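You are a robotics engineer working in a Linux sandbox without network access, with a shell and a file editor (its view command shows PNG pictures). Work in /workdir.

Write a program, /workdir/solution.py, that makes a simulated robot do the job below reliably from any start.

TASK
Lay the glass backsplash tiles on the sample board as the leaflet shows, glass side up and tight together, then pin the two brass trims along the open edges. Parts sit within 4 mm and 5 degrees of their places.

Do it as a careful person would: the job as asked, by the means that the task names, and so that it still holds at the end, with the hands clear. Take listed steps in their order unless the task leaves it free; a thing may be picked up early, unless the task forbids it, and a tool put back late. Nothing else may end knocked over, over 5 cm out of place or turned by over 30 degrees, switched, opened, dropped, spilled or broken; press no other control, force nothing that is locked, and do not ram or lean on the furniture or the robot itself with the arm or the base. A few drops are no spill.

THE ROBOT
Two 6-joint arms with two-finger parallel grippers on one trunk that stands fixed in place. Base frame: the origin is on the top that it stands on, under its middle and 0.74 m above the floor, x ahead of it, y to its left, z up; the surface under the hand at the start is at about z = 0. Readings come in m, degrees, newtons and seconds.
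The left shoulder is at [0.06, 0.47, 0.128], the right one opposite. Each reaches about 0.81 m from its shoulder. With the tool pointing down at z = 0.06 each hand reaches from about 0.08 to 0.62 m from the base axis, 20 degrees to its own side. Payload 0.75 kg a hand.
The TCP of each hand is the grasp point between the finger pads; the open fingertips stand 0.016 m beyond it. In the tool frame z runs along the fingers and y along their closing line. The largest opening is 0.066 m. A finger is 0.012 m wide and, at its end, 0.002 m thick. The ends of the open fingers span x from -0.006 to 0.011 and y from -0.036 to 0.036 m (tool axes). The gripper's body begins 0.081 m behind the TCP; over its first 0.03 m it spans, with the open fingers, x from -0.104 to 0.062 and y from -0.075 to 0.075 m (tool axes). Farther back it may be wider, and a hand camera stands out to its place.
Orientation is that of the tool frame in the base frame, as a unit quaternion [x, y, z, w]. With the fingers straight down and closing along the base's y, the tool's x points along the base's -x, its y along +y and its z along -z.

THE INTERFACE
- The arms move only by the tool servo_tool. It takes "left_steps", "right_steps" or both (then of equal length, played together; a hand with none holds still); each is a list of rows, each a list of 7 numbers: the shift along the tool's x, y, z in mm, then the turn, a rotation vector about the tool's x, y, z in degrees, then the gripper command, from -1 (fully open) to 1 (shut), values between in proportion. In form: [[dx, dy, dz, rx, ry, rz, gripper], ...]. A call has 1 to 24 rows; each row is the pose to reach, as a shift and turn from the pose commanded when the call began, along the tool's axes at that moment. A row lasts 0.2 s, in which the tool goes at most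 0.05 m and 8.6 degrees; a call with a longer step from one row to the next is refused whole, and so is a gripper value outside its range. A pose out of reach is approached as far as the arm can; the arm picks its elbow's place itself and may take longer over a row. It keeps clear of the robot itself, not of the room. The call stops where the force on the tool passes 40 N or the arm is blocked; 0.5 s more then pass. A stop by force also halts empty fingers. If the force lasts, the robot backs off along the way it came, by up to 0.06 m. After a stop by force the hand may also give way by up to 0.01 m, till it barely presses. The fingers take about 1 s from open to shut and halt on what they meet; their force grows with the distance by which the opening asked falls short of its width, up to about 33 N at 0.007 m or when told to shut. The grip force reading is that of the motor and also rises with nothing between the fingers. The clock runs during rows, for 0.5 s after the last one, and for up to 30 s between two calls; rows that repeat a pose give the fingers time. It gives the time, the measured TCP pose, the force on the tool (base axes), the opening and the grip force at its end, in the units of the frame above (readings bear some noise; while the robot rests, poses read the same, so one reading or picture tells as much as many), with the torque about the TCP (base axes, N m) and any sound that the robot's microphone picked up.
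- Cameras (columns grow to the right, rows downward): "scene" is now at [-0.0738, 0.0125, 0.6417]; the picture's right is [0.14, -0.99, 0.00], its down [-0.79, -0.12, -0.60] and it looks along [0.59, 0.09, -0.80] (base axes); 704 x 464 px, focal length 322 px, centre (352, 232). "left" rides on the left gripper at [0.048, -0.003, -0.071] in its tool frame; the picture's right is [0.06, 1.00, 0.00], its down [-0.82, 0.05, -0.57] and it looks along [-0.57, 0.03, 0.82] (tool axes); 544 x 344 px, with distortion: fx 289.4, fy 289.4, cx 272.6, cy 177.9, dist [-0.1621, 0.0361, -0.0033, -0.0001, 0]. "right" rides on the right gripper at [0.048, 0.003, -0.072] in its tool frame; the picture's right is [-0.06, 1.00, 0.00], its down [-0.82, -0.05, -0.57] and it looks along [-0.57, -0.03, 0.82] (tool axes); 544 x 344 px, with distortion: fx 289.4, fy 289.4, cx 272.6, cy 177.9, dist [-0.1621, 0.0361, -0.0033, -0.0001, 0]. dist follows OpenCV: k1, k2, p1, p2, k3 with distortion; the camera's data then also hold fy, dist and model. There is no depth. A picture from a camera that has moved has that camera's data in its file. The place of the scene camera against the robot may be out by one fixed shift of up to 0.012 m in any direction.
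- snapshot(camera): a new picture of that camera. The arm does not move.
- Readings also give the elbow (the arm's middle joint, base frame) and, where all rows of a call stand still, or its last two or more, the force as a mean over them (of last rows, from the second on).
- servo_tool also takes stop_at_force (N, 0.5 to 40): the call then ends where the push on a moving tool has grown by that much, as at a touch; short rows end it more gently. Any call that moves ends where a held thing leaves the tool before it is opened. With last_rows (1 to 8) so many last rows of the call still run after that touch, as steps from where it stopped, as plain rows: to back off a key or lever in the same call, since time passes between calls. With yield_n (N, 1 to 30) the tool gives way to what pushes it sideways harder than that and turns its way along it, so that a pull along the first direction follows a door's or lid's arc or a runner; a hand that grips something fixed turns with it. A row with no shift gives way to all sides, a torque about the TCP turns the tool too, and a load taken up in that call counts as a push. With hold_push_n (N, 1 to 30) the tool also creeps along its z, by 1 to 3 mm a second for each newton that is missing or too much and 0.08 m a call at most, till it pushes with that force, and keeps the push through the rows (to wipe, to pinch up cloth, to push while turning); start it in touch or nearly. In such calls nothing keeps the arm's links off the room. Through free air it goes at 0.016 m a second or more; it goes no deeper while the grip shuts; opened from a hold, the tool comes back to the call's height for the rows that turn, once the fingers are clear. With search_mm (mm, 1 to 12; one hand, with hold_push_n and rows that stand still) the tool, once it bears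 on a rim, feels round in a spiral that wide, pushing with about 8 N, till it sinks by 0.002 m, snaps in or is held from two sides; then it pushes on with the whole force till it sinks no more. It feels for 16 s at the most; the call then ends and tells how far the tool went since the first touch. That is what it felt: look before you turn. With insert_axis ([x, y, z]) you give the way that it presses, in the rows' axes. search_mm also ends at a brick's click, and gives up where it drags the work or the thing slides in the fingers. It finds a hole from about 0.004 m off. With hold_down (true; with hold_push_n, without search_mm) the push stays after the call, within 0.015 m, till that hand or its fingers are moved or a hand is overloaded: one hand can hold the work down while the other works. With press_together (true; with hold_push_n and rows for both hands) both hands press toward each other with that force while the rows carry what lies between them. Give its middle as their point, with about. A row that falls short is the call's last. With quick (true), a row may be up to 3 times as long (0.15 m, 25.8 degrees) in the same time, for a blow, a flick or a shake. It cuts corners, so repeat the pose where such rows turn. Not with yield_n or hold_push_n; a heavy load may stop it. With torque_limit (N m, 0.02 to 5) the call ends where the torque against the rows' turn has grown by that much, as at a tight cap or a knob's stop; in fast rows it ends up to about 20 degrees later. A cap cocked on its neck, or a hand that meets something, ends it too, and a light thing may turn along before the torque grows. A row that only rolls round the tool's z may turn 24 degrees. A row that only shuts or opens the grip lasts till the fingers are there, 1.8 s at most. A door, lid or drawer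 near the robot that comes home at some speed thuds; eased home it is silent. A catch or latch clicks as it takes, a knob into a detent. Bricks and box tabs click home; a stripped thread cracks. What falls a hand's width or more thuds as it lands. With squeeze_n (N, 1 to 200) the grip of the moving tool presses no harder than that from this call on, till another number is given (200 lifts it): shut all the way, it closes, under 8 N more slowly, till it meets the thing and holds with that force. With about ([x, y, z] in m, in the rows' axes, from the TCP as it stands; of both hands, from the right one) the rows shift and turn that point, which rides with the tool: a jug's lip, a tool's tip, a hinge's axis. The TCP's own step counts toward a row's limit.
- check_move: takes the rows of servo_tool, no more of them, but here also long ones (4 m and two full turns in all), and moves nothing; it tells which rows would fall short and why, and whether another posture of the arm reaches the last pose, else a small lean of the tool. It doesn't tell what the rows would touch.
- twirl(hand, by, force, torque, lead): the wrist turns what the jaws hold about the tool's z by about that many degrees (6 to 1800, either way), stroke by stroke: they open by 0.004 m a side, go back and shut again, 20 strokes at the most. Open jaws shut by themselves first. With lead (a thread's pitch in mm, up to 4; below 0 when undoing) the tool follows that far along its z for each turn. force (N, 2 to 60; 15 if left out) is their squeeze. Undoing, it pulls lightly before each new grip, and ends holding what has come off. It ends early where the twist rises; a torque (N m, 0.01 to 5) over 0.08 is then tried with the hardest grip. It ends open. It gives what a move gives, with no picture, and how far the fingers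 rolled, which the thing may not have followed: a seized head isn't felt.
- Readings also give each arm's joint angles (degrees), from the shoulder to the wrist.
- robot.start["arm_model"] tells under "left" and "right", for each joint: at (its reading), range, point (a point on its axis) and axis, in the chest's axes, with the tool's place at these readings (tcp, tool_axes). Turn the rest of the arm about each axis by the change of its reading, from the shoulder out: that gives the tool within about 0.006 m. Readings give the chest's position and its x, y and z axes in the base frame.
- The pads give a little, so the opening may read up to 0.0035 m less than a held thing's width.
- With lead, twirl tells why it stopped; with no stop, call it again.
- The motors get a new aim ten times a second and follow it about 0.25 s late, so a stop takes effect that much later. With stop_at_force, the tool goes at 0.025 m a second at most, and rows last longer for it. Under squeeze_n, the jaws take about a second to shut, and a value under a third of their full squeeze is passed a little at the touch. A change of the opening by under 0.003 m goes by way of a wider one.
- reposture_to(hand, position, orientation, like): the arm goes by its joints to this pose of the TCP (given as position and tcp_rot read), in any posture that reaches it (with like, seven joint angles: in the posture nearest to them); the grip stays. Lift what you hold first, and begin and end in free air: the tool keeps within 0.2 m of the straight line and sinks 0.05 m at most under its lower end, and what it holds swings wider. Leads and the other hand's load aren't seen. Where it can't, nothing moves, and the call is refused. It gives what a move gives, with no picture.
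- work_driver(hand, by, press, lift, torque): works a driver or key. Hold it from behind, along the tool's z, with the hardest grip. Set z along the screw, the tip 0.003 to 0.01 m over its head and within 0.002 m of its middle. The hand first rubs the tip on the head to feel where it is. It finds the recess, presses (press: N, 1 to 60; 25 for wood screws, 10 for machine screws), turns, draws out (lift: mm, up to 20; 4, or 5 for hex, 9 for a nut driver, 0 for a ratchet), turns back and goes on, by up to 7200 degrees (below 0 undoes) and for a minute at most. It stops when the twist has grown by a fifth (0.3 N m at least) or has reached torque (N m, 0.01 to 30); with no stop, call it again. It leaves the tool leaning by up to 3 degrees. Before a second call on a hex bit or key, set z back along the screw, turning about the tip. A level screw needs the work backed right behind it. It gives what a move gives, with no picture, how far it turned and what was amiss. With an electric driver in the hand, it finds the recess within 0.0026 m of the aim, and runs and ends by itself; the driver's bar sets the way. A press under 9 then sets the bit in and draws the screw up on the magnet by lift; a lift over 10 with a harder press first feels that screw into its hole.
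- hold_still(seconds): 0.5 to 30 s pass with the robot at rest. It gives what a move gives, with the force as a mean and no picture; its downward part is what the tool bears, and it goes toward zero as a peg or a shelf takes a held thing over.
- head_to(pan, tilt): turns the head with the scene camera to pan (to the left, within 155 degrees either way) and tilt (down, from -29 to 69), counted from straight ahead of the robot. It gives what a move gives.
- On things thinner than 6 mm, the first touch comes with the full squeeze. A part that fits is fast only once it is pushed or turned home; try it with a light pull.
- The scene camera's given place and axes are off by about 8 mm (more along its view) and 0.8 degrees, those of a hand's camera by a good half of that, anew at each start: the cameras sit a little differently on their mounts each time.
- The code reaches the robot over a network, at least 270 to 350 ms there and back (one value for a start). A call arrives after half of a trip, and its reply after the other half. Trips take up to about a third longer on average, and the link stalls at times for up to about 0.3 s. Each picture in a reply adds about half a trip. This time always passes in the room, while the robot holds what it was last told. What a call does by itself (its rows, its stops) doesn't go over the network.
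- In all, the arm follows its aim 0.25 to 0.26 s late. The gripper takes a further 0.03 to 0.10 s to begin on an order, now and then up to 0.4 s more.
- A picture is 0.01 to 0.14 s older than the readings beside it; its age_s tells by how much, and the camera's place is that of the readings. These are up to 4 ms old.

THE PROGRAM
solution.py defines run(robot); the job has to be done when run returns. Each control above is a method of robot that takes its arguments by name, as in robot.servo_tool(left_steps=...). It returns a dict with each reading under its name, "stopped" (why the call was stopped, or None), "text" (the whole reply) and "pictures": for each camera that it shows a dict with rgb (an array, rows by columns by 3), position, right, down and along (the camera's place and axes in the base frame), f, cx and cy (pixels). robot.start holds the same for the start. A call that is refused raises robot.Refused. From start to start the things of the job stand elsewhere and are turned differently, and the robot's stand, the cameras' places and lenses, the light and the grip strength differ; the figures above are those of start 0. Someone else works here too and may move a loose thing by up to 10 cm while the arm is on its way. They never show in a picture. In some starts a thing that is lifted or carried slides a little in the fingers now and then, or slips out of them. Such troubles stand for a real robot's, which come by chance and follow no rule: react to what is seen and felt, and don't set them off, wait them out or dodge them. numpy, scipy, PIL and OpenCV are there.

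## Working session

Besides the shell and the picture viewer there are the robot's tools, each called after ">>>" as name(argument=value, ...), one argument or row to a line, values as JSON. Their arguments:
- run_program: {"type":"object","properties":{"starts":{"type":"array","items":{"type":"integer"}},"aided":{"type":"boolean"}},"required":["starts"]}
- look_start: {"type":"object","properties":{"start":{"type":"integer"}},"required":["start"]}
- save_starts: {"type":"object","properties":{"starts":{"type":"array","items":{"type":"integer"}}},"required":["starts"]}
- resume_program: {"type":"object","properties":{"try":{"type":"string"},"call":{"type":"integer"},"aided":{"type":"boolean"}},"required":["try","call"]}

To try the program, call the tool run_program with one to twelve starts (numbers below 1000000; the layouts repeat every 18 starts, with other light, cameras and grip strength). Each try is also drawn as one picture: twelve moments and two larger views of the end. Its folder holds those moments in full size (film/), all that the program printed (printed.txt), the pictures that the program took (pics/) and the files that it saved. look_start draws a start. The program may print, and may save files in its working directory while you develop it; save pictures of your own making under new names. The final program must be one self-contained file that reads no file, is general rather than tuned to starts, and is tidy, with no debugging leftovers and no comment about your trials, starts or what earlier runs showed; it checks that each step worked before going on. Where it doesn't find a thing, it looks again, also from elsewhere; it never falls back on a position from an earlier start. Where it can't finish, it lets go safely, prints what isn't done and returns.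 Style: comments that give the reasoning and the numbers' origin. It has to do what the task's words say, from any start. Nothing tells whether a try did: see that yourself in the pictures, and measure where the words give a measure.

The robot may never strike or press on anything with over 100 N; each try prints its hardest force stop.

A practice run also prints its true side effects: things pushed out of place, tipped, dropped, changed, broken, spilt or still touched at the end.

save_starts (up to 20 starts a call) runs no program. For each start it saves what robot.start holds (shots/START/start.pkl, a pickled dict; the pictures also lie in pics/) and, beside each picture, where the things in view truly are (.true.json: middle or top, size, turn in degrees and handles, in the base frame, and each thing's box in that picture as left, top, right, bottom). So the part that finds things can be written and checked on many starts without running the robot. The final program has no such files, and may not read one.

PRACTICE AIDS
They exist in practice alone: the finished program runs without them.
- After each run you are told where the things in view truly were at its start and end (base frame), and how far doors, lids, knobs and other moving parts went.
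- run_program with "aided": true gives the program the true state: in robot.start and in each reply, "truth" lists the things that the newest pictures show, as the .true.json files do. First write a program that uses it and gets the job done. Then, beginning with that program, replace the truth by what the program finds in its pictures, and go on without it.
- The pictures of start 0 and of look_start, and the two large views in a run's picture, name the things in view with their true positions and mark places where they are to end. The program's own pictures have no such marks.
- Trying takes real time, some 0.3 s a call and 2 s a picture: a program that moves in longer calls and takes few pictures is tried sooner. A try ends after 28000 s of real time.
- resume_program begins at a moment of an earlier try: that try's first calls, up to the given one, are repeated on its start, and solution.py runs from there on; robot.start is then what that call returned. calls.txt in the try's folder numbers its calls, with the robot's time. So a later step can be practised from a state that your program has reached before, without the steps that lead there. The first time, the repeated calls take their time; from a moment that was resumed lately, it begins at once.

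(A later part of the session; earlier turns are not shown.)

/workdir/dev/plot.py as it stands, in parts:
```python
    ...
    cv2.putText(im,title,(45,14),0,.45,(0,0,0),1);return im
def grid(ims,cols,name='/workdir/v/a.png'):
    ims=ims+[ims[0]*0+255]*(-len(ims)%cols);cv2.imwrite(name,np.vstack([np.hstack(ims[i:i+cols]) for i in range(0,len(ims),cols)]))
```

>>> run_program(
  starts=[100,101,102,103,104,105,106,107,108,109,110,111],
)

```text
start 100: the program ran to its end; ended at 1227 s after 536 calls; force stops 0; side effects: none; picture: runs/032_start100/film.png
truly, at the start (base frame, m): sample board middle [0.409, 0.051, 0.017], turned -86.0 degrees; green tile middle [0.453, 0.49, 0.026], turned -88.0 degrees; green half tile middle [0.459, 0.37, 0.026], turned -88.0 degrees; blue mosaic strip middle [0.35, -0.203, 0.026], turned -90.0 degrees; blue mosaic strip middle [0.405, -0.203, 0.026], turned -90.0 degrees; white half tile middle [0.379, 0.367, 0.026], turned -88.0 degrees; white tile middle [0.47, -0.2, 0.026], turned -90.0 degrees; white tile middle [0.374, 0.487, 0.026], turned -88.0 degrees; green tile middle [0.285, -0.2, 0.026], turned -90.0 degrees; teal tile middle [0.294, 0.483, 0.026], turned -88.0 degrees; teal half tile middle [0.538, 0.374, 0.026], turned -88.0 degrees; short brass trim middle [0.302, -0.393, 0.012], turned -5.0 degrees; trim board middle [0.37, -0.255, 0.015], turned -90.0 degrees; leaflet middle [0.672, 0.045, 0.133], turned -89.0 degrees; tile board middle [0.425, 0.444, 0.011], turned -88.0 degrees
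truly, at the end (base frame, m): sample board middle [0.41, 0.051, 0.017], turned -85.0 degrees; green tile middle [0.488, 0.043, 0.024], turned -85.0 degrees; green tile middle [0.48, 0.143, 0.024], turned 95.0 degrees; green half tile middle [0.494, -0.031, 0.024], turned -85.0 degrees; blue mosaic strip middle [0.444, 0.127, 0.024], turned -85.0 degrees; blue mosaic strip middle [0.454, 0.003, 0.024], turned 95.0 degrees; white half tile middle [0.404, 0.161, 0.024], turned -175.0 degrees; white tile middle [0.418, -0.012, 0.024], turned -85.0 degrees; white tile middle [0.41, 0.087, 0.024], turned 95.0 degrees; green tile middle [0.357, 0.133, 0.024], turned -85.0 degrees; teal tile middle [0.364, 0.033, 0.024], turned -85.0 degrees; teal half tile middle [0.371, -0.041, 0.024], turned -175.0 degrees; short brass trim middle [0.428, -0.069, 0.023], turned 5.0 degrees; long brass trim middle [0.329, 0.061, 0.023], turned 95.0 degrees; tile board middle [0.425, 0.444, 0.011], turned -88.0 degrees; trim board middle [0.37, -0.255, 0.015], turned -90.0 degrees
Trouble: the right arm stopped in row 9 (right hand): the held thing left the tool; the commanded pose is now the measured one

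start 101: the program ran to its end; ended at 1083 s after 549 calls; force stops 0; side effects: none; picture: runs/032_start101/film.png
truly, at the start (base frame, m): sample board middle [0.322, 0.055, 0.017], turned -85.0 degrees; green tile middle [0.467, 0.498, 0.026], turned -79.0 degrees; green tile middle [0.389, 0.482, 0.026], turned -79.0 degrees; green half tile middle [0.412, 0.364, 0.026], turned -79.0 degrees; blue mosaic strip middle [0.354, -0.221, 0.026], turned -92.0 degrees; blue mosaic strip middle [0.409, -0.223, 0.026], turned -92.0 degrees; white half tile middle [0.333, 0.349, 0.026], turned -79.0 degrees; white tile middle [0.474, -0.223, 0.026], turned -92.0 degrees; white tile middle [0.31, 0.467, 0.026], turned -79.0 degrees; green tile middle [0.289, -0.216, 0.026], turned -92.0 degrees; teal half tile middle [0.49, 0.38, 0.026], turned -79.0 degrees; short brass trim middle [0.371, -0.324, 0.028], turned -2.0 degrees; long brass trim middle [0.311, -0.433, 0.019], turned -30.0 degrees; tile board middle [0.368, 0.432, 0.011], turned -79.0 degrees; trim board middle [0.372, -0.274, 0.015], turned -92.0 degrees; leaflet middle [0.666, 0.012, 0.133], turned -87.0 degrees
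truly, at the end (base frame, m): sample board middle [0.323, 0.055, 0.017], turned -85.0 degrees; green tile middle [0.401, 0.047, 0.024], turned -85.0 degrees; green tile middle [0.393, 0.146, 0.024], turned -85.0 degrees; green half tile middle [0.407, -0.027, 0.024], turned -175.0 degrees; blue mosaic strip middle [0.367, 0.007, 0.024], turned -85.0 degrees; blue mosaic strip middle [0.357, 0.131, 0.024], turned -85.0 degrees; white half tile middle [0.317, 0.165, 0.024], turned -175.0 degrees; white tile middle [0.331, -0.009, 0.024], turned -85.0 degrees; white tile middle [0.323, 0.091, 0.024], turned -85.0 degrees; green tile middle [0.269, 0.136, 0.024], turned 95.0 degrees; teal tile middle [0.278, 0.037, 0.024], turned 95.0 degrees; teal half tile middle [0.284, -0.038, 0.024], turned -175.0 degrees; short brass trim middle [0.342, -0.066, 0.023], turned 5.0 degrees; long brass trim middle [0.242, 0.064, 0.023], turned 95.0 degrees; tile board middle [0.368, 0.432, 0.011], turned -79.0 degrees; trim board middle [0.372, -0.274, 0.015], turned -92.0 degrees

start 102: the program ran to its end; ended at 1293 s after 746 calls; force stops 0; side effects: none; picture: runs/032_start102/film.png
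truly, at the start (base frame, m): sample board middle [0.302, 0.107, 0.017], turned -4.0 degrees; green tile middle [0.459, 0.454, 0.026], turned -85.0 degrees; green tile middle [0.379, 0.447, 0.026], turned -85.0 degrees; green half tile middle [0.389, 0.328, 0.026], turned -85.0 degrees; blue mosaic strip middle [0.318, -0.209, 0.026], turned -93.0 degrees; blue mosaic strip middle [0.373, -0.212, 0.026], turned -93.0 degrees; white half tile middle [0.309, 0.321, 0.026], turned -85.0 degrees; white tile middle [0.438, -0.212, 0.026], turned -93.0 degrees; white tile middle [0.299, 0.44, 0.026], turned -85.0 degrees; green tile middle [0.253, -0.202, 0.026], turned -93.0 degrees; teal half tile middle [0.469, 0.334, 0.026], turned -85.0 degrees; short brass trim middle [0.332, -0.312, 0.028], turned -3.0 degrees; long brass trim middle [0.375, -0.435, 0.019], turned -144.0 degrees; trim board middle [0.335, -0.262, 0.015], turned -93.0 degrees; tile board middle [0.353, 0.4, 0.011], turned -85.0 degrees; leaflet middle [0.668, 0.071, 0.133], turned -91.0 degrees
truly, at the end (base frame, m): sample board middle [0.302, 0.107, 0.017], turned -4.0 degrees; green tile middle [0.322, 0.183, 0.024], turned -4.0 degrees; green half tile middle [0.396, 0.178, 0.024], turned -94.0 degrees; blue mosaic strip middle [0.357, 0.143, 0.024], turned 176.0 degrees; white tile middle [0.366, 0.105, 0.024], turned 176.0 degrees; teal tile middle [0.313, 0.059, 0.024], turned 176.0 degrees; teal half tile middle [0.387, 0.054, 0.024], turned -94.0 degrees; short brass trim middle [0.424, 0.107, 0.023], turned -94.0 degrees; long brass trim middle [0.28, 0.029, 0.023], turned 176.0 degrees; tile board middle [0.353, 0.4, 0.011], turned -85.0 degrees; trim board middle [0.335, -0.262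, 0.015], turned -93.0 degrees; round vase middle [0.65, -0.56, 0.095], turned 110.0 degrees; scroll arm middle [0.275, 0.338, -0.231], turned -90.0 degrees; scroll arm middle [0.175, 0.338, -0.231], turned -90.0 degrees

start 103: the program ran to its end; ended at 1468 s after 1262 calls; force stops 0; side effects: none; picture: runs/032_start103/film.png
truly, at the start (base frame, m): sample board middle [0.288, 0.045, 0.017], turned 88.0 degrees; green tile middle [0.371, 0.477, 0.026], turned -96.0 degrees; green half tile middle [0.36, 0.358, 0.026], turned -96.0 degrees; blue mosaic strip middle [0.293, -0.233, 0.026], turned -81.0 degrees; blue mosaic strip middle [0.348, -0.225, 0.026], turned -81.0 degrees; white half tile middle [0.28, 0.365, 0.026], turned -96.0 degrees; white tile middle [0.412, -0.212, 0.026], turned -81.0 degrees; green tile middle [0.229, -0.24, 0.026], turned -81.0 degrees; teal half tile middle [0.439, 0.35, 0.026], turned -96.0 degrees; short brass trim middle [0.342, -0.461, 0.012], turned 153.0 degrees; long brass trim middle [0.336, -0.38, 0.028], turned 9.0 degrees; trim board middle [0.321, -0.281, 0.015], turned -81.0 degrees; leaflet middle [0.623, 0.043, 0.133], turned -93.0 degrees; tile board middle [0.337, 0.435, 0.011], turned -96.0 degrees
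truly, at the end (base frame, m): sample board middle [0.288, 0.045, 0.017], turned 88.0 degrees; green tile middle [0.33, -0.043, 0.024], turned 88.0 degrees; white half tile middle [0.28, -0.065, 0.024], turned -2.0 degrees; white tile middle [0.287, 0.109, 0.024], turned -92.0 degrees; white tile middle [0.283, 0.009, 0.024], turned 88.0 degrees; teal tile middle [0.334, 0.057, 0.024], turned -92.0 degrees; teal half tile middle [0.338, 0.132, 0.024], turned -92.0 degrees; short brass trim middle [0.284, 0.167, 0.023], turned 178.0 degrees; long brass trim middle [0.366, 0.025, 0.023], turned 88.0 degrees; tile board middle [0.337, 0.435, 0.011], turned -96.0 degrees; trim board middle [0.321, -0.281, 0.015], turned -81.0 degrees; round vase middle [0.6, -0.56, 0.095], turned 110.0 degrees; scroll arm middle [0.125, 0.338, -0.231], turned -90.0 degrees
Trouble: the left arm fell short of its goal
Trouble: no hand can bring the teal tile to its place
Trouble: the left arm fell short of its goal
Trouble: no hand can bring the teal tile to its place
Trouble: the left arm fell short of its goal
Trouble: no hand can bring the teal tile to its place
Trouble: the left arm fell short of its goal
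Trouble: no hand can bring the teal tile to its place

start 104: the program ran to its end; ended at 1234 s after 760 calls; force stops 0; side effects: none; picture: runs/032_start104/film.png
truly, at the start (base frame, m): sample board middle [0.251, 0.063, 0.017], turned -166.0 degrees; green tile middle [0.553, 0.454, 0.026], turned -92.0 degrees; green tile middle [0.473, 0.458, 0.026], turned -92.0 degrees; green half tile middle [0.468, 0.338, 0.026], turned -92.0 degrees; blue mosaic strip middle [0.301, -0.216, 0.026], turned -78.0 degrees; blue mosaic strip middle [0.355, -0.204, 0.026], turned -78.0 degrees; white half tile middle [0.388, 0.341, 0.026], turned -92.0 degrees; white tile middle [0.418, -0.187, 0.026], turned -78.0 degrees; white tile middle [0.393, 0.461, 0.026], turned -92.0 degrees; green tile middle [0.237, -0.227, 0.026], turned -78.0 degrees; teal tile middle [0.313, 0.465, 0.026], turned -92.0 degrees; teal half tile middle [0.548, 0.334, 0.026], turned -92.0 degrees; short brass trim middle [0.343, -0.311, 0.028], turned 12.0 degrees; long brass trim middle [0.353, -0.36, 0.028], turned 12.0 degrees; trim board middle [0.332, -0.262, 0.015], turned -78.0 degrees; leaflet middle [0.64, 0.025, 0.133], turned -93.0 degrees
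truly, at the end (base frame, m): sample board middle [0.251, 0.063, 0.017], turned -166.0 degrees; green tile middle [0.323, 0.128, 0.024], turned 14.0 degrees; green tile middle [0.353, 0.008, 0.024], turned 14.0 degrees; green half tile middle [0.184, -0.034, 0.024], turned 14.0 degrees; blue mosaic strip middle [0.211, 0.011, 0.024], turned -166.0 degrees; blue mosaic strip middle [0.332, 0.041, 0.024], turned 14.0 degrees; white half tile middle [0.359, 0.086, 0.024], turned -76.0 degrees; white tile middle [0.19, 0.044, 0.024], turned -166.0 degrees; white tile middle [0.287, 0.068, 0.024], turned -166.0 degrees; green tile middle [0.256, -0.016, 0.024], turned -166.0 degrees; teal tile middle [0.226, 0.104, 0.024], turned -166.0 degrees; teal half tile middle [0.154, 0.086, 0.024], turned -166.0 degrees; short brass trim middle [0.135, 0.024, 0.023], turned 104.0 degrees; long brass trim middle [0.247, 0.143, 0.023], turned 14.0 degrees; tile board middle [0.441, 0.414, 0.011], turned -92.0 degrees; trim board middle [0.332, -0.263, 0.015], turned -78.0 degrees

start 105: the program ran to its end; ended at 1296 s after 552 calls; force stops 0; side effects: none; picture: runs/032_start105/film.png
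truly, at the start (base frame, m): sample board middle [0.371, 0.106, 0.017], turned 90.0 degrees; green tile middle [0.573, 0.51, 0.026], turned -90.0 degrees; green tile middle [0.493, 0.51, 0.026], turned -90.0 degrees; green half tile middle [0.493, 0.39, 0.026], turned -90.0 degrees; blue mosaic strip middle [0.373, -0.188, 0.026], turned -94.0 degrees; blue mosaic strip middle [0.428, -0.192, 0.026], turned -94.0 degrees; white half tile middle [0.413, 0.391, 0.026], turned -90.0 degrees; white tile middle [0.493, -0.194, 0.026], turned -94.0 degrees; white tile middle [0.413, 0.511, 0.026], turned -90.0 degrees; green tile middle [0.309, -0.18, 0.026], turned -94.0 degrees; teal tile middle [0.333, 0.511, 0.026], turned -90.0 degrees; teal half tile middle [0.573, 0.39, 0.026], turned -90.0 degrees; short brass trim middle [0.386, -0.291, 0.028], turned -4.0 degrees; long brass trim middle [0.408, -0.414, 0.014], turned -160.0 degrees; trim board middle [0.389, -0.242, 0.015], turned -94.0 degrees; tile board middle [0.463, 0.466, 0.011], turned -90.0 degrees
truly, at the end (base frame, m): sample board middle [0.371, 0.106, 0.017], turned 90.0 degrees; green tile middle [0.293, 0.12, 0.024], turned 90.0 degrees; white half tile middle [0.367, -0.004, 0.024], turned -180.0 degrees; white tile middle [0.367, 0.17, 0.024], turned -90.0 degrees; white tile middle [0.367, 0.07, 0.024], turned 90.0 degrees; green tile middle [0.417, 0.021, 0.024], turned 90.0 degrees; teal tile middle [0.417, 0.12, 0.024], turned 90.0 degrees; teal half tile middle [0.417, 0.195, 0.024], turned 0.0 degrees; short brass trim middle [0.362, 0.228, 0.023], turned -180.0 degrees; long brass trim middle [0.45, 0.09, 0.023], turned -90.0 degrees; tile board middle [0.463, 0.466, 0.011],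 turned -90.0 degrees; trim board middle [0.389, -0.242, 0.015], turned -94.0 degrees; round vase middle [0.65, -0.51, 0.095], turned 110.0 degrees; scroll arm middle [0.275, 0.388, -0.231], turned -90.0 degrees; scroll arm middle [0.175, 0.388, -0.231], turned -90.0 degrees
Trouble: the left arm stopped in row 12 (left hand): the held thing left the tool; the commanded pose is now the measured one
Trouble: the green tile is no longer at [0.294 0.118 0.024]

start 106: the program ran to its end; ended at 1215 s after 626 calls; force stops 0; side effects: none; picture: runs/032_start106/film.png
truly, at the start (base frame, m): sample board middle [0.347, 0.159, 0.017], turned -86.0 degrees; green tile middle [0.438, 0.518, 0.026], turned -99.0 degrees; green tile middle [0.359, 0.531, 0.026], turned -99.0 degrees; green half tile middle [0.34, 0.412, 0.026], turned -99.0 degrees; blue mosaic strip middle [0.367, -0.136, 0.026], turned -99.0 degrees; blue mosaic strip middle [0.421, -0.144, 0.026], turned -99.0 degrees; white half tile middle [0.261, 0.425, 0.026], turned -99.0 degrees; white tile middle [0.486, -0.151, 0.026], turned -99.0 degrees; white tile middle [0.28, 0.544, 0.026], turned -99.0 degrees; green tile middle [0.303, -0.123, 0.026], turned -99.0 degrees; teal tile middle [0.201, 0.556, 0.026], turned -99.0 degrees; teal half tile middle [0.419, 0.4, 0.026], turned -99.0 degrees; long brass trim middle [0.17, -0.029, 0.012], turned -86.0 degrees; round vase middle [0.65, -0.46, 0.095], turned 110.0 degrees; tile board middle [0.322, 0.491, 0.011], turned -99.0 degrees; trim board middle [0.379, -0.19, 0.015], turned -99.0 degrees
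truly, at the end (base frame, m): sample board middle [0.347, 0.159, 0.017], turned -86.0 degrees; white half tile middle [0.342, 0.27, 0.024], turned -176.0 degrees; white tile middle [0.355, 0.096, 0.024], turned -86.0 degrees; white tile middle [0.347, 0.195, 0.024], turned 94.0 degrees; green tile middle [0.294, 0.241, 0.024], turned -86.0 degrees; teal tile middle [0.302, 0.141, 0.024], turned 94.0 degrees; teal half tile middle [0.307, 0.067, 0.024], turned -176.0 degrees; short brass trim middle [0.365, 0.039, 0.023], turned -176.0 degrees; long brass trim middle [0.266, 0.169, 0.023], turned -86.0 degrees; tile board middle [0.322, 0.491, 0.011], turned -99.0 degrees; trim board middle [0.379, -0.19, 0.015], turned -99.0 degrees; round vase middle [0.65, -0.46, 0.095], turned 110.0 degrees; scroll arm middle [0.175, 0.438, -0.231], turned -90.0 degrees
Trouble: the long brass trim is no longer at [ 0.173 -0.033  0.014]

start 107: the program ran to its end; ended at 1244 s after 668 calls; force stops 0; side effects: none; picture: runs/032_start107/film.png
truly, at the start (base frame, m): sample board middle [0.31, 0.061, 0.017], turned -16.0 degrees; green tile middle [0.546, 0.48, 0.026], turned -95.0 degrees; green tile middle [0.466, 0.487, 0.026], turned -95.0 degrees; green half tile middle [0.456, 0.368, 0.026], turned -95.0 degrees; blue mosaic strip middle [0.347, -0.234, 0.026], turned -99.0 degrees; blue mosaic strip middle [0.401, -0.242, 0.026], turned -99.0 degrees; white half tile middle [0.376, 0.374, 0.026], turned -95.0 degrees; white tile middle [0.466, -0.249, 0.026], turned -99.0 degrees; white tile middle [0.387, 0.494, 0.026], turned -95.0 degrees; green tile middle [0.283, -0.221, 0.026], turned -99.0 degrees; teal tile middle [0.307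, 0.501, 0.026], turned -95.0 degrees; teal half tile middle [0.536, 0.361, 0.026], turned -95.0 degrees; short brass trim middle [0.351, -0.337, 0.028], turned -9.0 degrees; long brass trim middle [0.383, -0.444, 0.019], turned -154.0 degrees; trim board middle [0.359, -0.288, 0.015], turned -99.0 degrees; leaflet middle [0.669, 0.079, 0.133], turned -94.0 degrees
truly, at the end (base frame, m): sample board middle [0.31, 0.061, 0.017], turned -16.0 degrees; green tile middle [0.346, 0.131, 0.024], turned 164.0 degrees; green tile middle [0.25, 0.159, 0.024], turned 164.0 degrees; green half tile middle [0.417, 0.11, 0.024], turned -106.0 degrees; blue mosaic strip middle [0.371, 0.085, 0.024], turned -16.0 degrees; white tile middle [0.372, 0.046, 0.024], turned -16.0 degrees; white tile middle [0.277, 0.074, 0.024], turned 164.0 degrees; green tile middle [0.215, 0.04, 0.024], turned 164.0 degrees; teal tile middle [0.311, 0.012, 0.024], turned -16.0 degrees; teal half tile middle [0.383, -0.009, 0.024], turned -106.0 degrees; short brass trim middle [0.43, 0.035, 0.023], turned 74.0 degrees; long brass trim middle [0.273, -0.011, 0.023], turned 164.0 degrees; tile board middle [0.433, 0.445, 0.011], turned -95.0 degrees; trim board middle [0.359, -0.288, 0.015], turned -99.0 degrees; round vase middle [0.65, -0.56, 0.095], turned 110.0 degrees; scroll arm middle [0.275, 0.338, -0.231], turned -90.0 degrees
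Trouble: the left arm stopped in row 9 (left hand): the held thing left the tool; the commanded pose is now the measured one
Trouble: the left arm stopped in row 8 (left hand): the held thing left the tool; the commanded pose is now the measured one

start 108: the program ran to its end; ended at 1158 s after 512 calls; force stops 0; side effects: none; picture: runs/032_start108/film.png
truly, at the start (base frame, m): sample board middle [0.367, 0.111, 0.017], turned -79.0 degrees; green tile middle [0.601, 0.578, 0.026], turned -88.0 degrees; green tile middle [0.521, 0.576, 0.026], turned -88.0 degrees; green half tile middle [0.524, 0.456, 0.026], turned -88.0 degrees; blue mosaic strip middle [0.367, -0.155, 0.026], turned -88.0 degrees; blue mosaic strip middle [0.422, -0.154, 0.026], turned -88.0 degrees; white half tile middle [0.444, 0.453, 0.026], turned -88.0 degrees; white tile middle [0.487, -0.149, 0.026], turned -88.0 degrees; white tile middle [0.441, 0.573, 0.026], turned -88.0 degrees; green tile middle [0.302, -0.154, 0.026], turned -88.0 degrees; teal tile middle [0.361, 0.571, 0.026], turned -88.0 degrees; teal half tile middle [0.604, 0.458, 0.026], turned -88.0 degrees; short brass trim middle [0.339, -0.294, 0.026], turned -23.0 degrees; long brass trim middle [0.345, -0.397, 0.012], turned 174.0 degrees; trim board middle [0.388, -0.207, 0.015], turned -88.0 degrees; leaflet middle [0.678, 0.165, 0.133], turned -91.0 degrees
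truly, at the end (base frame, m): sample board middle [0.367, 0.111, 0.017], turned -79.0 degrees; green tile middle [0.446, 0.111, 0.024], turned 101.0 degrees; green tile middle [0.427, 0.209, 0.024], turned 101.0 degrees; green half tile middle [0.46, 0.038, 0.024], turned -169.0 degrees; blue mosaic strip middle [0.393, 0.19, 0.024], turned -79.0 degrees; blue mosaic strip middle [0.417, 0.068, 0.024], turned -79.0 degrees; white half tile middle [0.35, 0.22, 0.024], turned -169.0 degrees; white tile middle [0.383, 0.049, 0.024], turned -79.0 degrees; white tile middle [0.364, 0.146, 0.024], turned 101.0 degrees; green tile middle [0.306, 0.186, 0.024], turned -79.0 degrees; teal tile middle [0.325, 0.088, 0.024], turned 101.0 degrees; teal half tile middle [0.339, 0.015, 0.024], turned 101.0 degrees; short brass trim middle [0.399, -0.007, 0.023], turned 11.0 degrees; long brass trim middle [0.286, 0.111, 0.023], turned 101.0 degrees; tile board middle [0.492, 0.53, 0.011], turned -88.0 degrees; trim board middle [0.388, -0.207, 0.015], turned -88.0 degrees
Trouble: the left fingers came down on something

start 109: the program ran to its end; ended at 1447 s after 735 calls; force stops 4, the hardest at 51 N; side effects: none; picture: runs/032_start109/film.png
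truly, at the start (base frame, m): sample board middle [0.313, 0.116, 0.017], turned -94.0 degrees; green tile middle [0.453, 0.571, 0.026], turned -77.0 degrees; green tile middle [0.375, 0.553, 0.026], turned -77.0 degrees; green half tile middle [0.403, 0.436, 0.026], turned -77.0 degrees; blue mosaic strip middle [0.267, -0.139, 0.026], turned -92.0 degrees; blue mosaic strip middle [0.322, -0.141, 0.026], turned -92.0 degrees; white half tile middle [0.325, 0.418, 0.026], turned -77.0 degrees; white tile middle [0.387, -0.141, 0.026], turned -92.0 degrees; white tile middle [0.297, 0.535, 0.026], turned -77.0 degrees; teal tile middle [0.219, 0.516, 0.026], turned -77.0 degrees; teal half tile middle [0.48, 0.455, 0.026], turned -77.0 degrees; short brass trim middle [0.283, -0.242, 0.028], turned -2.0 degrees; long brass trim middle [0.226, -0.336, 0.012], turned -179.0 degrees; trim board middle [0.285, -0.192, 0.015], turned -92.0 degrees; leaflet middle [0.584, 0.095, 0.133], turned -84.0 degrees; tile board middle [0.356, 0.502, 0.011], turned -77.0 degrees
truly, at the end (base frame, m): sample board middle [0.313, 0.116, 0.017], turned -94.0 degrees; green tile middle [0.39, 0.096, 0.024], turned 86.0 degrees; green tile middle [0.396, 0.196, 0.024], turned 86.0 degrees; green half tile middle [0.384, 0.022, 0.024], turned 176.0 degrees; blue mosaic strip middle [0.359, 0.186, 0.024], turned -94.0 degrees; blue mosaic strip middle [0.35, 0.062, 0.024], turned -94.0 degrees; white half tile middle [0.324, 0.226, 0.024], turned 176.0 degrees; white tile middle [0.312, 0.052, 0.024], turned -94.0 degrees; white tile middle [0.319, 0.151, 0.024], turned 86.0 degrees; green tile middle [0.273, 0.204, 0.024], turned -94.0 degrees; teal tile middle [0.266, 0.105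, 0.024], turned -94.0 degrees; teal half tile middle [0.26, 0.03, 0.024], turned 176.0 degrees; short brass trim middle [0.313, -0.006, 0.023], turned -4.0 degrees; long brass trim middle [0.235, 0.138, 0.023], turned -94.0 degrees; tile board middle [0.356, 0.502, 0.011], turned -77.0 degrees; trim board middle [0.285, -0.192, 0.015], turned -92.0 degrees
Trouble: the left arm stopped in row 16 (left hand): the held thing left the tool; the commanded pose is now the measured one
Trouble: the right arm stopped in row 9 (right hand): the held thing left the tool; the commanded pose is now the measured one
Trouble: the right arm stopped in row 5 (right hand): the force on the tool passed its limit at 47 N (the readings are from after the stop); the commanded pose is now the measured one
Trouble: the right arm stopped in row 4 (right hand): the force on the tool passed its limit at 51 N (the readings are from after the stop); the commanded pose is now the measured one
Trouble: the right arm stopped in row 5 (right hand): the force on the tool passed its limit at 48 N (the readings are from after the stop); the commanded pose is now the measured one
Trouble: the right arm stopped in row 5 (right hand): the force on the tool passed its limit at 44 N (the readings are from after the stop); the commanded pose is now the measured one
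Trouble: the fingers shut to 0 mm on the long brass trim

start 110: the program ran to its end; ended at 1085 s after 497 calls; force stops 0; side effects: none; picture: runs/032_start110/film.png
truly, at the start (base frame, m): sample board middle [0.386, 0.012, 0.017], turned -91.0 degrees; green tile middle [0.438, 0.438, 0.026], turned -79.0 degrees; blue mosaic strip middle [0.333, -0.257, 0.026], turned -95.0 degrees; blue mosaic strip middle [0.388, -0.262, 0.026], turned -95.0 degrees; white half tile middle [0.383, 0.304, 0.026], turned -79.0 degrees; white tile middle [0.453, -0.265, 0.026], turned -95.0 degrees; white tile middle [0.359, 0.422, 0.026], turned -79.0 degrees; green tile middle [0.268, -0.248, 0.026], turned -95.0 degrees; teal tile middle [0.281, 0.406, 0.026], turned -79.0 degrees; teal half tile middle [0.54, 0.336, 0.026], turned -79.0 degrees; short brass trim middle [0.17, -0.241, 0.019], turned -123.0 degrees; long brass trim middle [0.339, -0.41, 0.028], turned -5.0 degrees; tile board middle [0.417, 0.388, 0.011], turned -79.0 degrees; trim board middle [0.348, -0.311, 0.015], turned -95.0 degrees; leaflet middle [0.652, 0.001, 0.133], turned -94.0 degrees
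truly, at the end (base frame, m): sample board middle [0.386, 0.012, 0.017], turned -91.0 degrees; green half tile middle [0.463, -0.078, 0.024], turned -91.0 degrees; blue mosaic strip middle [0.426, -0.041, 0.024], turned -91.0 degrees; white tile middle [0.389, -0.052, 0.024], turned -91.0 degrees; teal tile middle [0.34, -0.002, 0.024], turned -91.0 degrees; teal half tile middle [0.339, -0.076, 0.024], turned 179.0 degrees; short brass trim middle [0.393, -0.11, 0.023], turned 179.0 degrees; long brass trim middle [0.307, 0.029, 0.023], turned 89.0 degrees; tile board middle [0.417, 0.388, 0.011], turned -79.0 degrees; trim board middle [0.348, -0.311, 0.015], turned -95.0 degrees; round vase middle [0.65, -0.61, 0.095], turned 110.0 degrees; scroll arm middle [0.275, 0.288, -0.231], turned -90.0 degrees; scroll arm middle [0.175, 0.288, -0.231], turned -90.0 degrees

start 111: the program ran to its end; ended at 1192 s after 718 calls; force stops 0; side effects: none; picture: runs/032_start111/film.png
truly, at the start (base frame, m): sample board middle [0.315, 0.076, 0.017], turned -166.0 degrees; green tile middle [0.459, 0.433, 0.026], turned -93.0 degrees; green tile middle [0.379, 0.437, 0.026], turned -93.0 degrees; green half tile middle [0.373, 0.318, 0.026], turned -93.0 degrees; blue mosaic strip middle [0.37, -0.204, 0.026], turned -96.0 degrees; blue mosaic strip middle [0.424, -0.21, 0.026], turned -96.0 degrees; white tile middle [0.489, -0.214, 0.026], turned -96.0 degrees; white tile middle [0.299, 0.441, 0.026], turned -93.0 degrees; green tile middle [0.305, -0.194, 0.026], turned -96.0 degrees; teal half tile middle [0.453, 0.314, 0.026], turned -93.0 degrees; short brass trim middle [0.271, -0.303, 0.021], turned 162.0 degrees; long brass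 trim middle [0.333, -0.417, 0.012], turned -2.0 degrees; tile board middle [0.347, 0.394, 0.011], turned -93.0 degrees; trim board middle [0.384, -0.258, 0.015], turned -96.0 degrees; leaflet middle [0.66, 0.144, 0.133], turned -84.0 degrees
truly, at the end (base frame, m): sample board middle [0.315, 0.075, 0.017], turned -166.0 degrees; green tile middle [0.32, -0.003, 0.024], turned -166.0 degrees; green tile middle [0.416, 0.02, 0.024], turned -166.0 degrees; green half tile middle [0.247, -0.021, 0.024], turned -76.0 degrees; blue mosaic strip middle [0.275, 0.024, 0.024], turned -166.0 degrees; blue mosaic strip middle [0.396, 0.053, 0.024], turned -166.0 degrees; white half tile middle [0.423, 0.098, 0.024], turned -76.0 degrees; white tile middle [0.254, 0.057, 0.024], turned -166.0 degrees; white tile middle [0.351, 0.08, 0.024], turned 14.0 degrees; green tile middle [0.388, 0.14, 0.024], turned -166.0 degrees; teal tile middle [0.291, 0.117, 0.024], turned 14.0 degrees; teal half tile middle [0.218, 0.1, 0.024], turned -76.0 degrees; short brass trim middle [0.199, 0.039, 0.023], turned -76.0 degrees; long brass trim middle [0.312, 0.156, 0.023], turned 14.0 degrees; tile board middle [0.347, 0.394, 0.011], turned -93.0 degrees; trim board middle [0.384, -0.258, 0.015], turned -96.0 degrees
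Trouble: the left arm fell short of its goal
```

```bash
cd /workdir; ls runs/032_start103; ls runs/032_start103/film; ls runs/032_start103/pics | wc -l; ls runs/032_start103/pics | tail -5; cat runs/032_start103/printed.txt | head; head -20 runs/032_start103/calls.txt; cat dev/final.py
```

```text
calls.txt
film
film.png
pics
printed.txt
solution.py
00_0s.png
01_57s.png
02_99s.png
03_164s.png
04_238s.png
05_370s.png
06_514s.png
07_747s.png
08_873s.png
09_1072s.png
10_1253s.png
11_1468s.png
288
908_left.png
992_left.json
992_left.png
994_left.json
994_left.png
Trouble: the left arm fell short of its goal
Trouble: no hand can bring the teal tile to its place
Trouble: the left arm fell short of its goal
Trouble: no hand can bring the teal tile to its place
Trouble: the left arm fell short of its goal
Trouble: no hand can bring the teal tile to its place
Trouble: the left arm fell short of its goal
Trouble: no hand can bring the teal tile to its place
1 3.5 s servo_tool
2 3.8 s snapshot
3 7.9 s servo_tool
4 8.3 s snapshot
5 12.6 s servo_tool
6 13.0 s snapshot
7 16.1 s servo_tool
8 16.4 s snapshot
9 20.3 s servo_tool
10 20.6 s snapshot
11 23.7 s servo_tool
12 24.0 s snapshot
13 29.1 s servo_tool
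14 29.4 s snapshot
15 32.9 s servo_tool
16 33.2 s snapshot
17 36.1 s servo_tool
18 36.4 s snapshot
19 42.3 s servo_tool
20 45.0 s servo_tool
# final.py RUN...: last true pose of each part against its slot (aided runs)
exec(open('/workdir/dev/t.py').read())
slots=sum(ROWS,[])+TRIMS
for r in sorted(sum([glob.glob('/workdir/runs/%s*'%a) for a in sys.argv[1:]],[])):
    L=pickle.load(open(r+'/log.pkl','rb'));err={}
    for p in L['pics'][::-1]:
        T=p['truth'] or [];b=[t for t in T if t['name']=='sample board']
        if not b: continue
        B=shift(*b[0]['centre'][:2],BOARD_TOP)@turn(2,b[0]['yaw']*DEG)
        for i,s in enumerate(slots):
            c=[(np.linalg.norm((inverse(B@s.place)@truepose(t))[:3,3]),t) for t in T if t['name']==s.kind.name]
            if i not in err and c and min(x[0] for x in c)<0.03:
                d,t=min(c,key=lambda x:x[0]);q=inverse(B@s.place)@truepose(t);err[i]=(d*1e3,abs((heading(q)/DEG+45)%90-45),t.get('tilt',0))
    print(r[-12:],len(err),' '.join('%.1f'%err[i][0] if i in err else '--' for i in range(13)),'| max turn %.0f'%max(e[1] for e in err.values()),'tilt',max(e[2] for e in err.values()))
```

View /workdir/runs/032_start103/film.png

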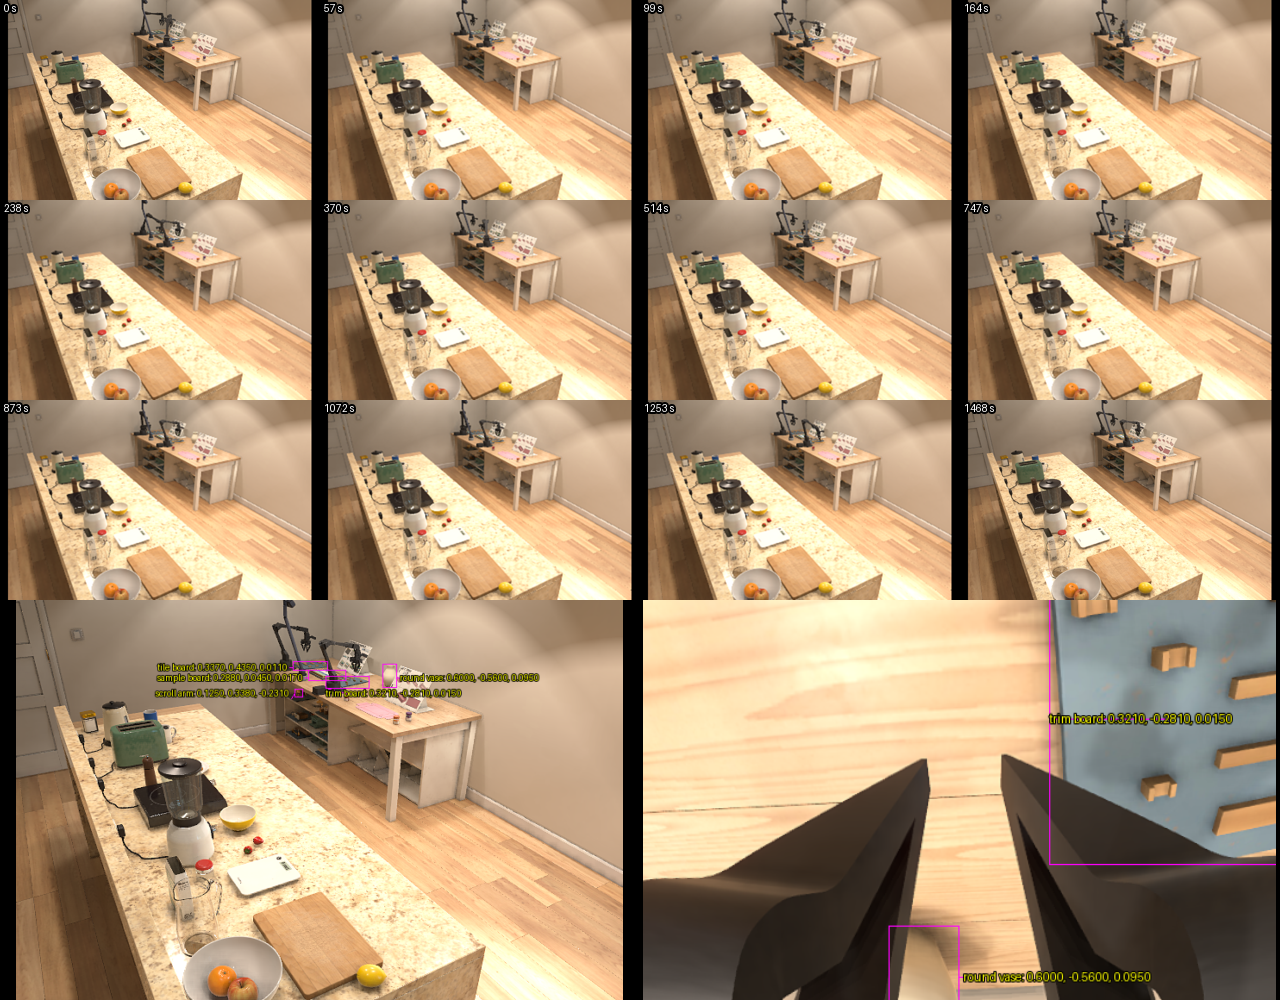

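```bash
cd /workdir; cat > dev/lastpics.py <<'E'
# lastpics.py RUNPREFIX [k]: sheet of each run's last hand pictures
import glob,sys,cv2,numpy as np,os
k=int(sys.argv[2]) if len(sys.argv)>2 else 1
ims=[]
for r in sorted(glob.glob('/workdir/runs/%s*'%sys.argv[1])):
    P=sorted(glob.glob(r+'/pics/*.png'),key=lambda f:int(os.path.basename(f).split('_')[0]))
    im=np.ascontiguousarray(cv2.imread(P[-k])[::-1,::-1]);cv2.putText(im,r.split('_')[-1]+' '+os.path.basename(P[-k]),(5,335),0,.6,(0,0,255),2);ims.append(im)
while len(ims)%3: ims.append(ims[0]*0)
cv2.imwrite('/workdir/v/a.png',np.vstack([np.hstack(ims[i:i+3]) for i in range(0,len(ims),3)]))
E
python3 dev/lastpics.py 032 && ls -la v/a.png
```

```text
-rw-r--r-- 1 agent agent 2976750 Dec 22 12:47 v/a.png
```

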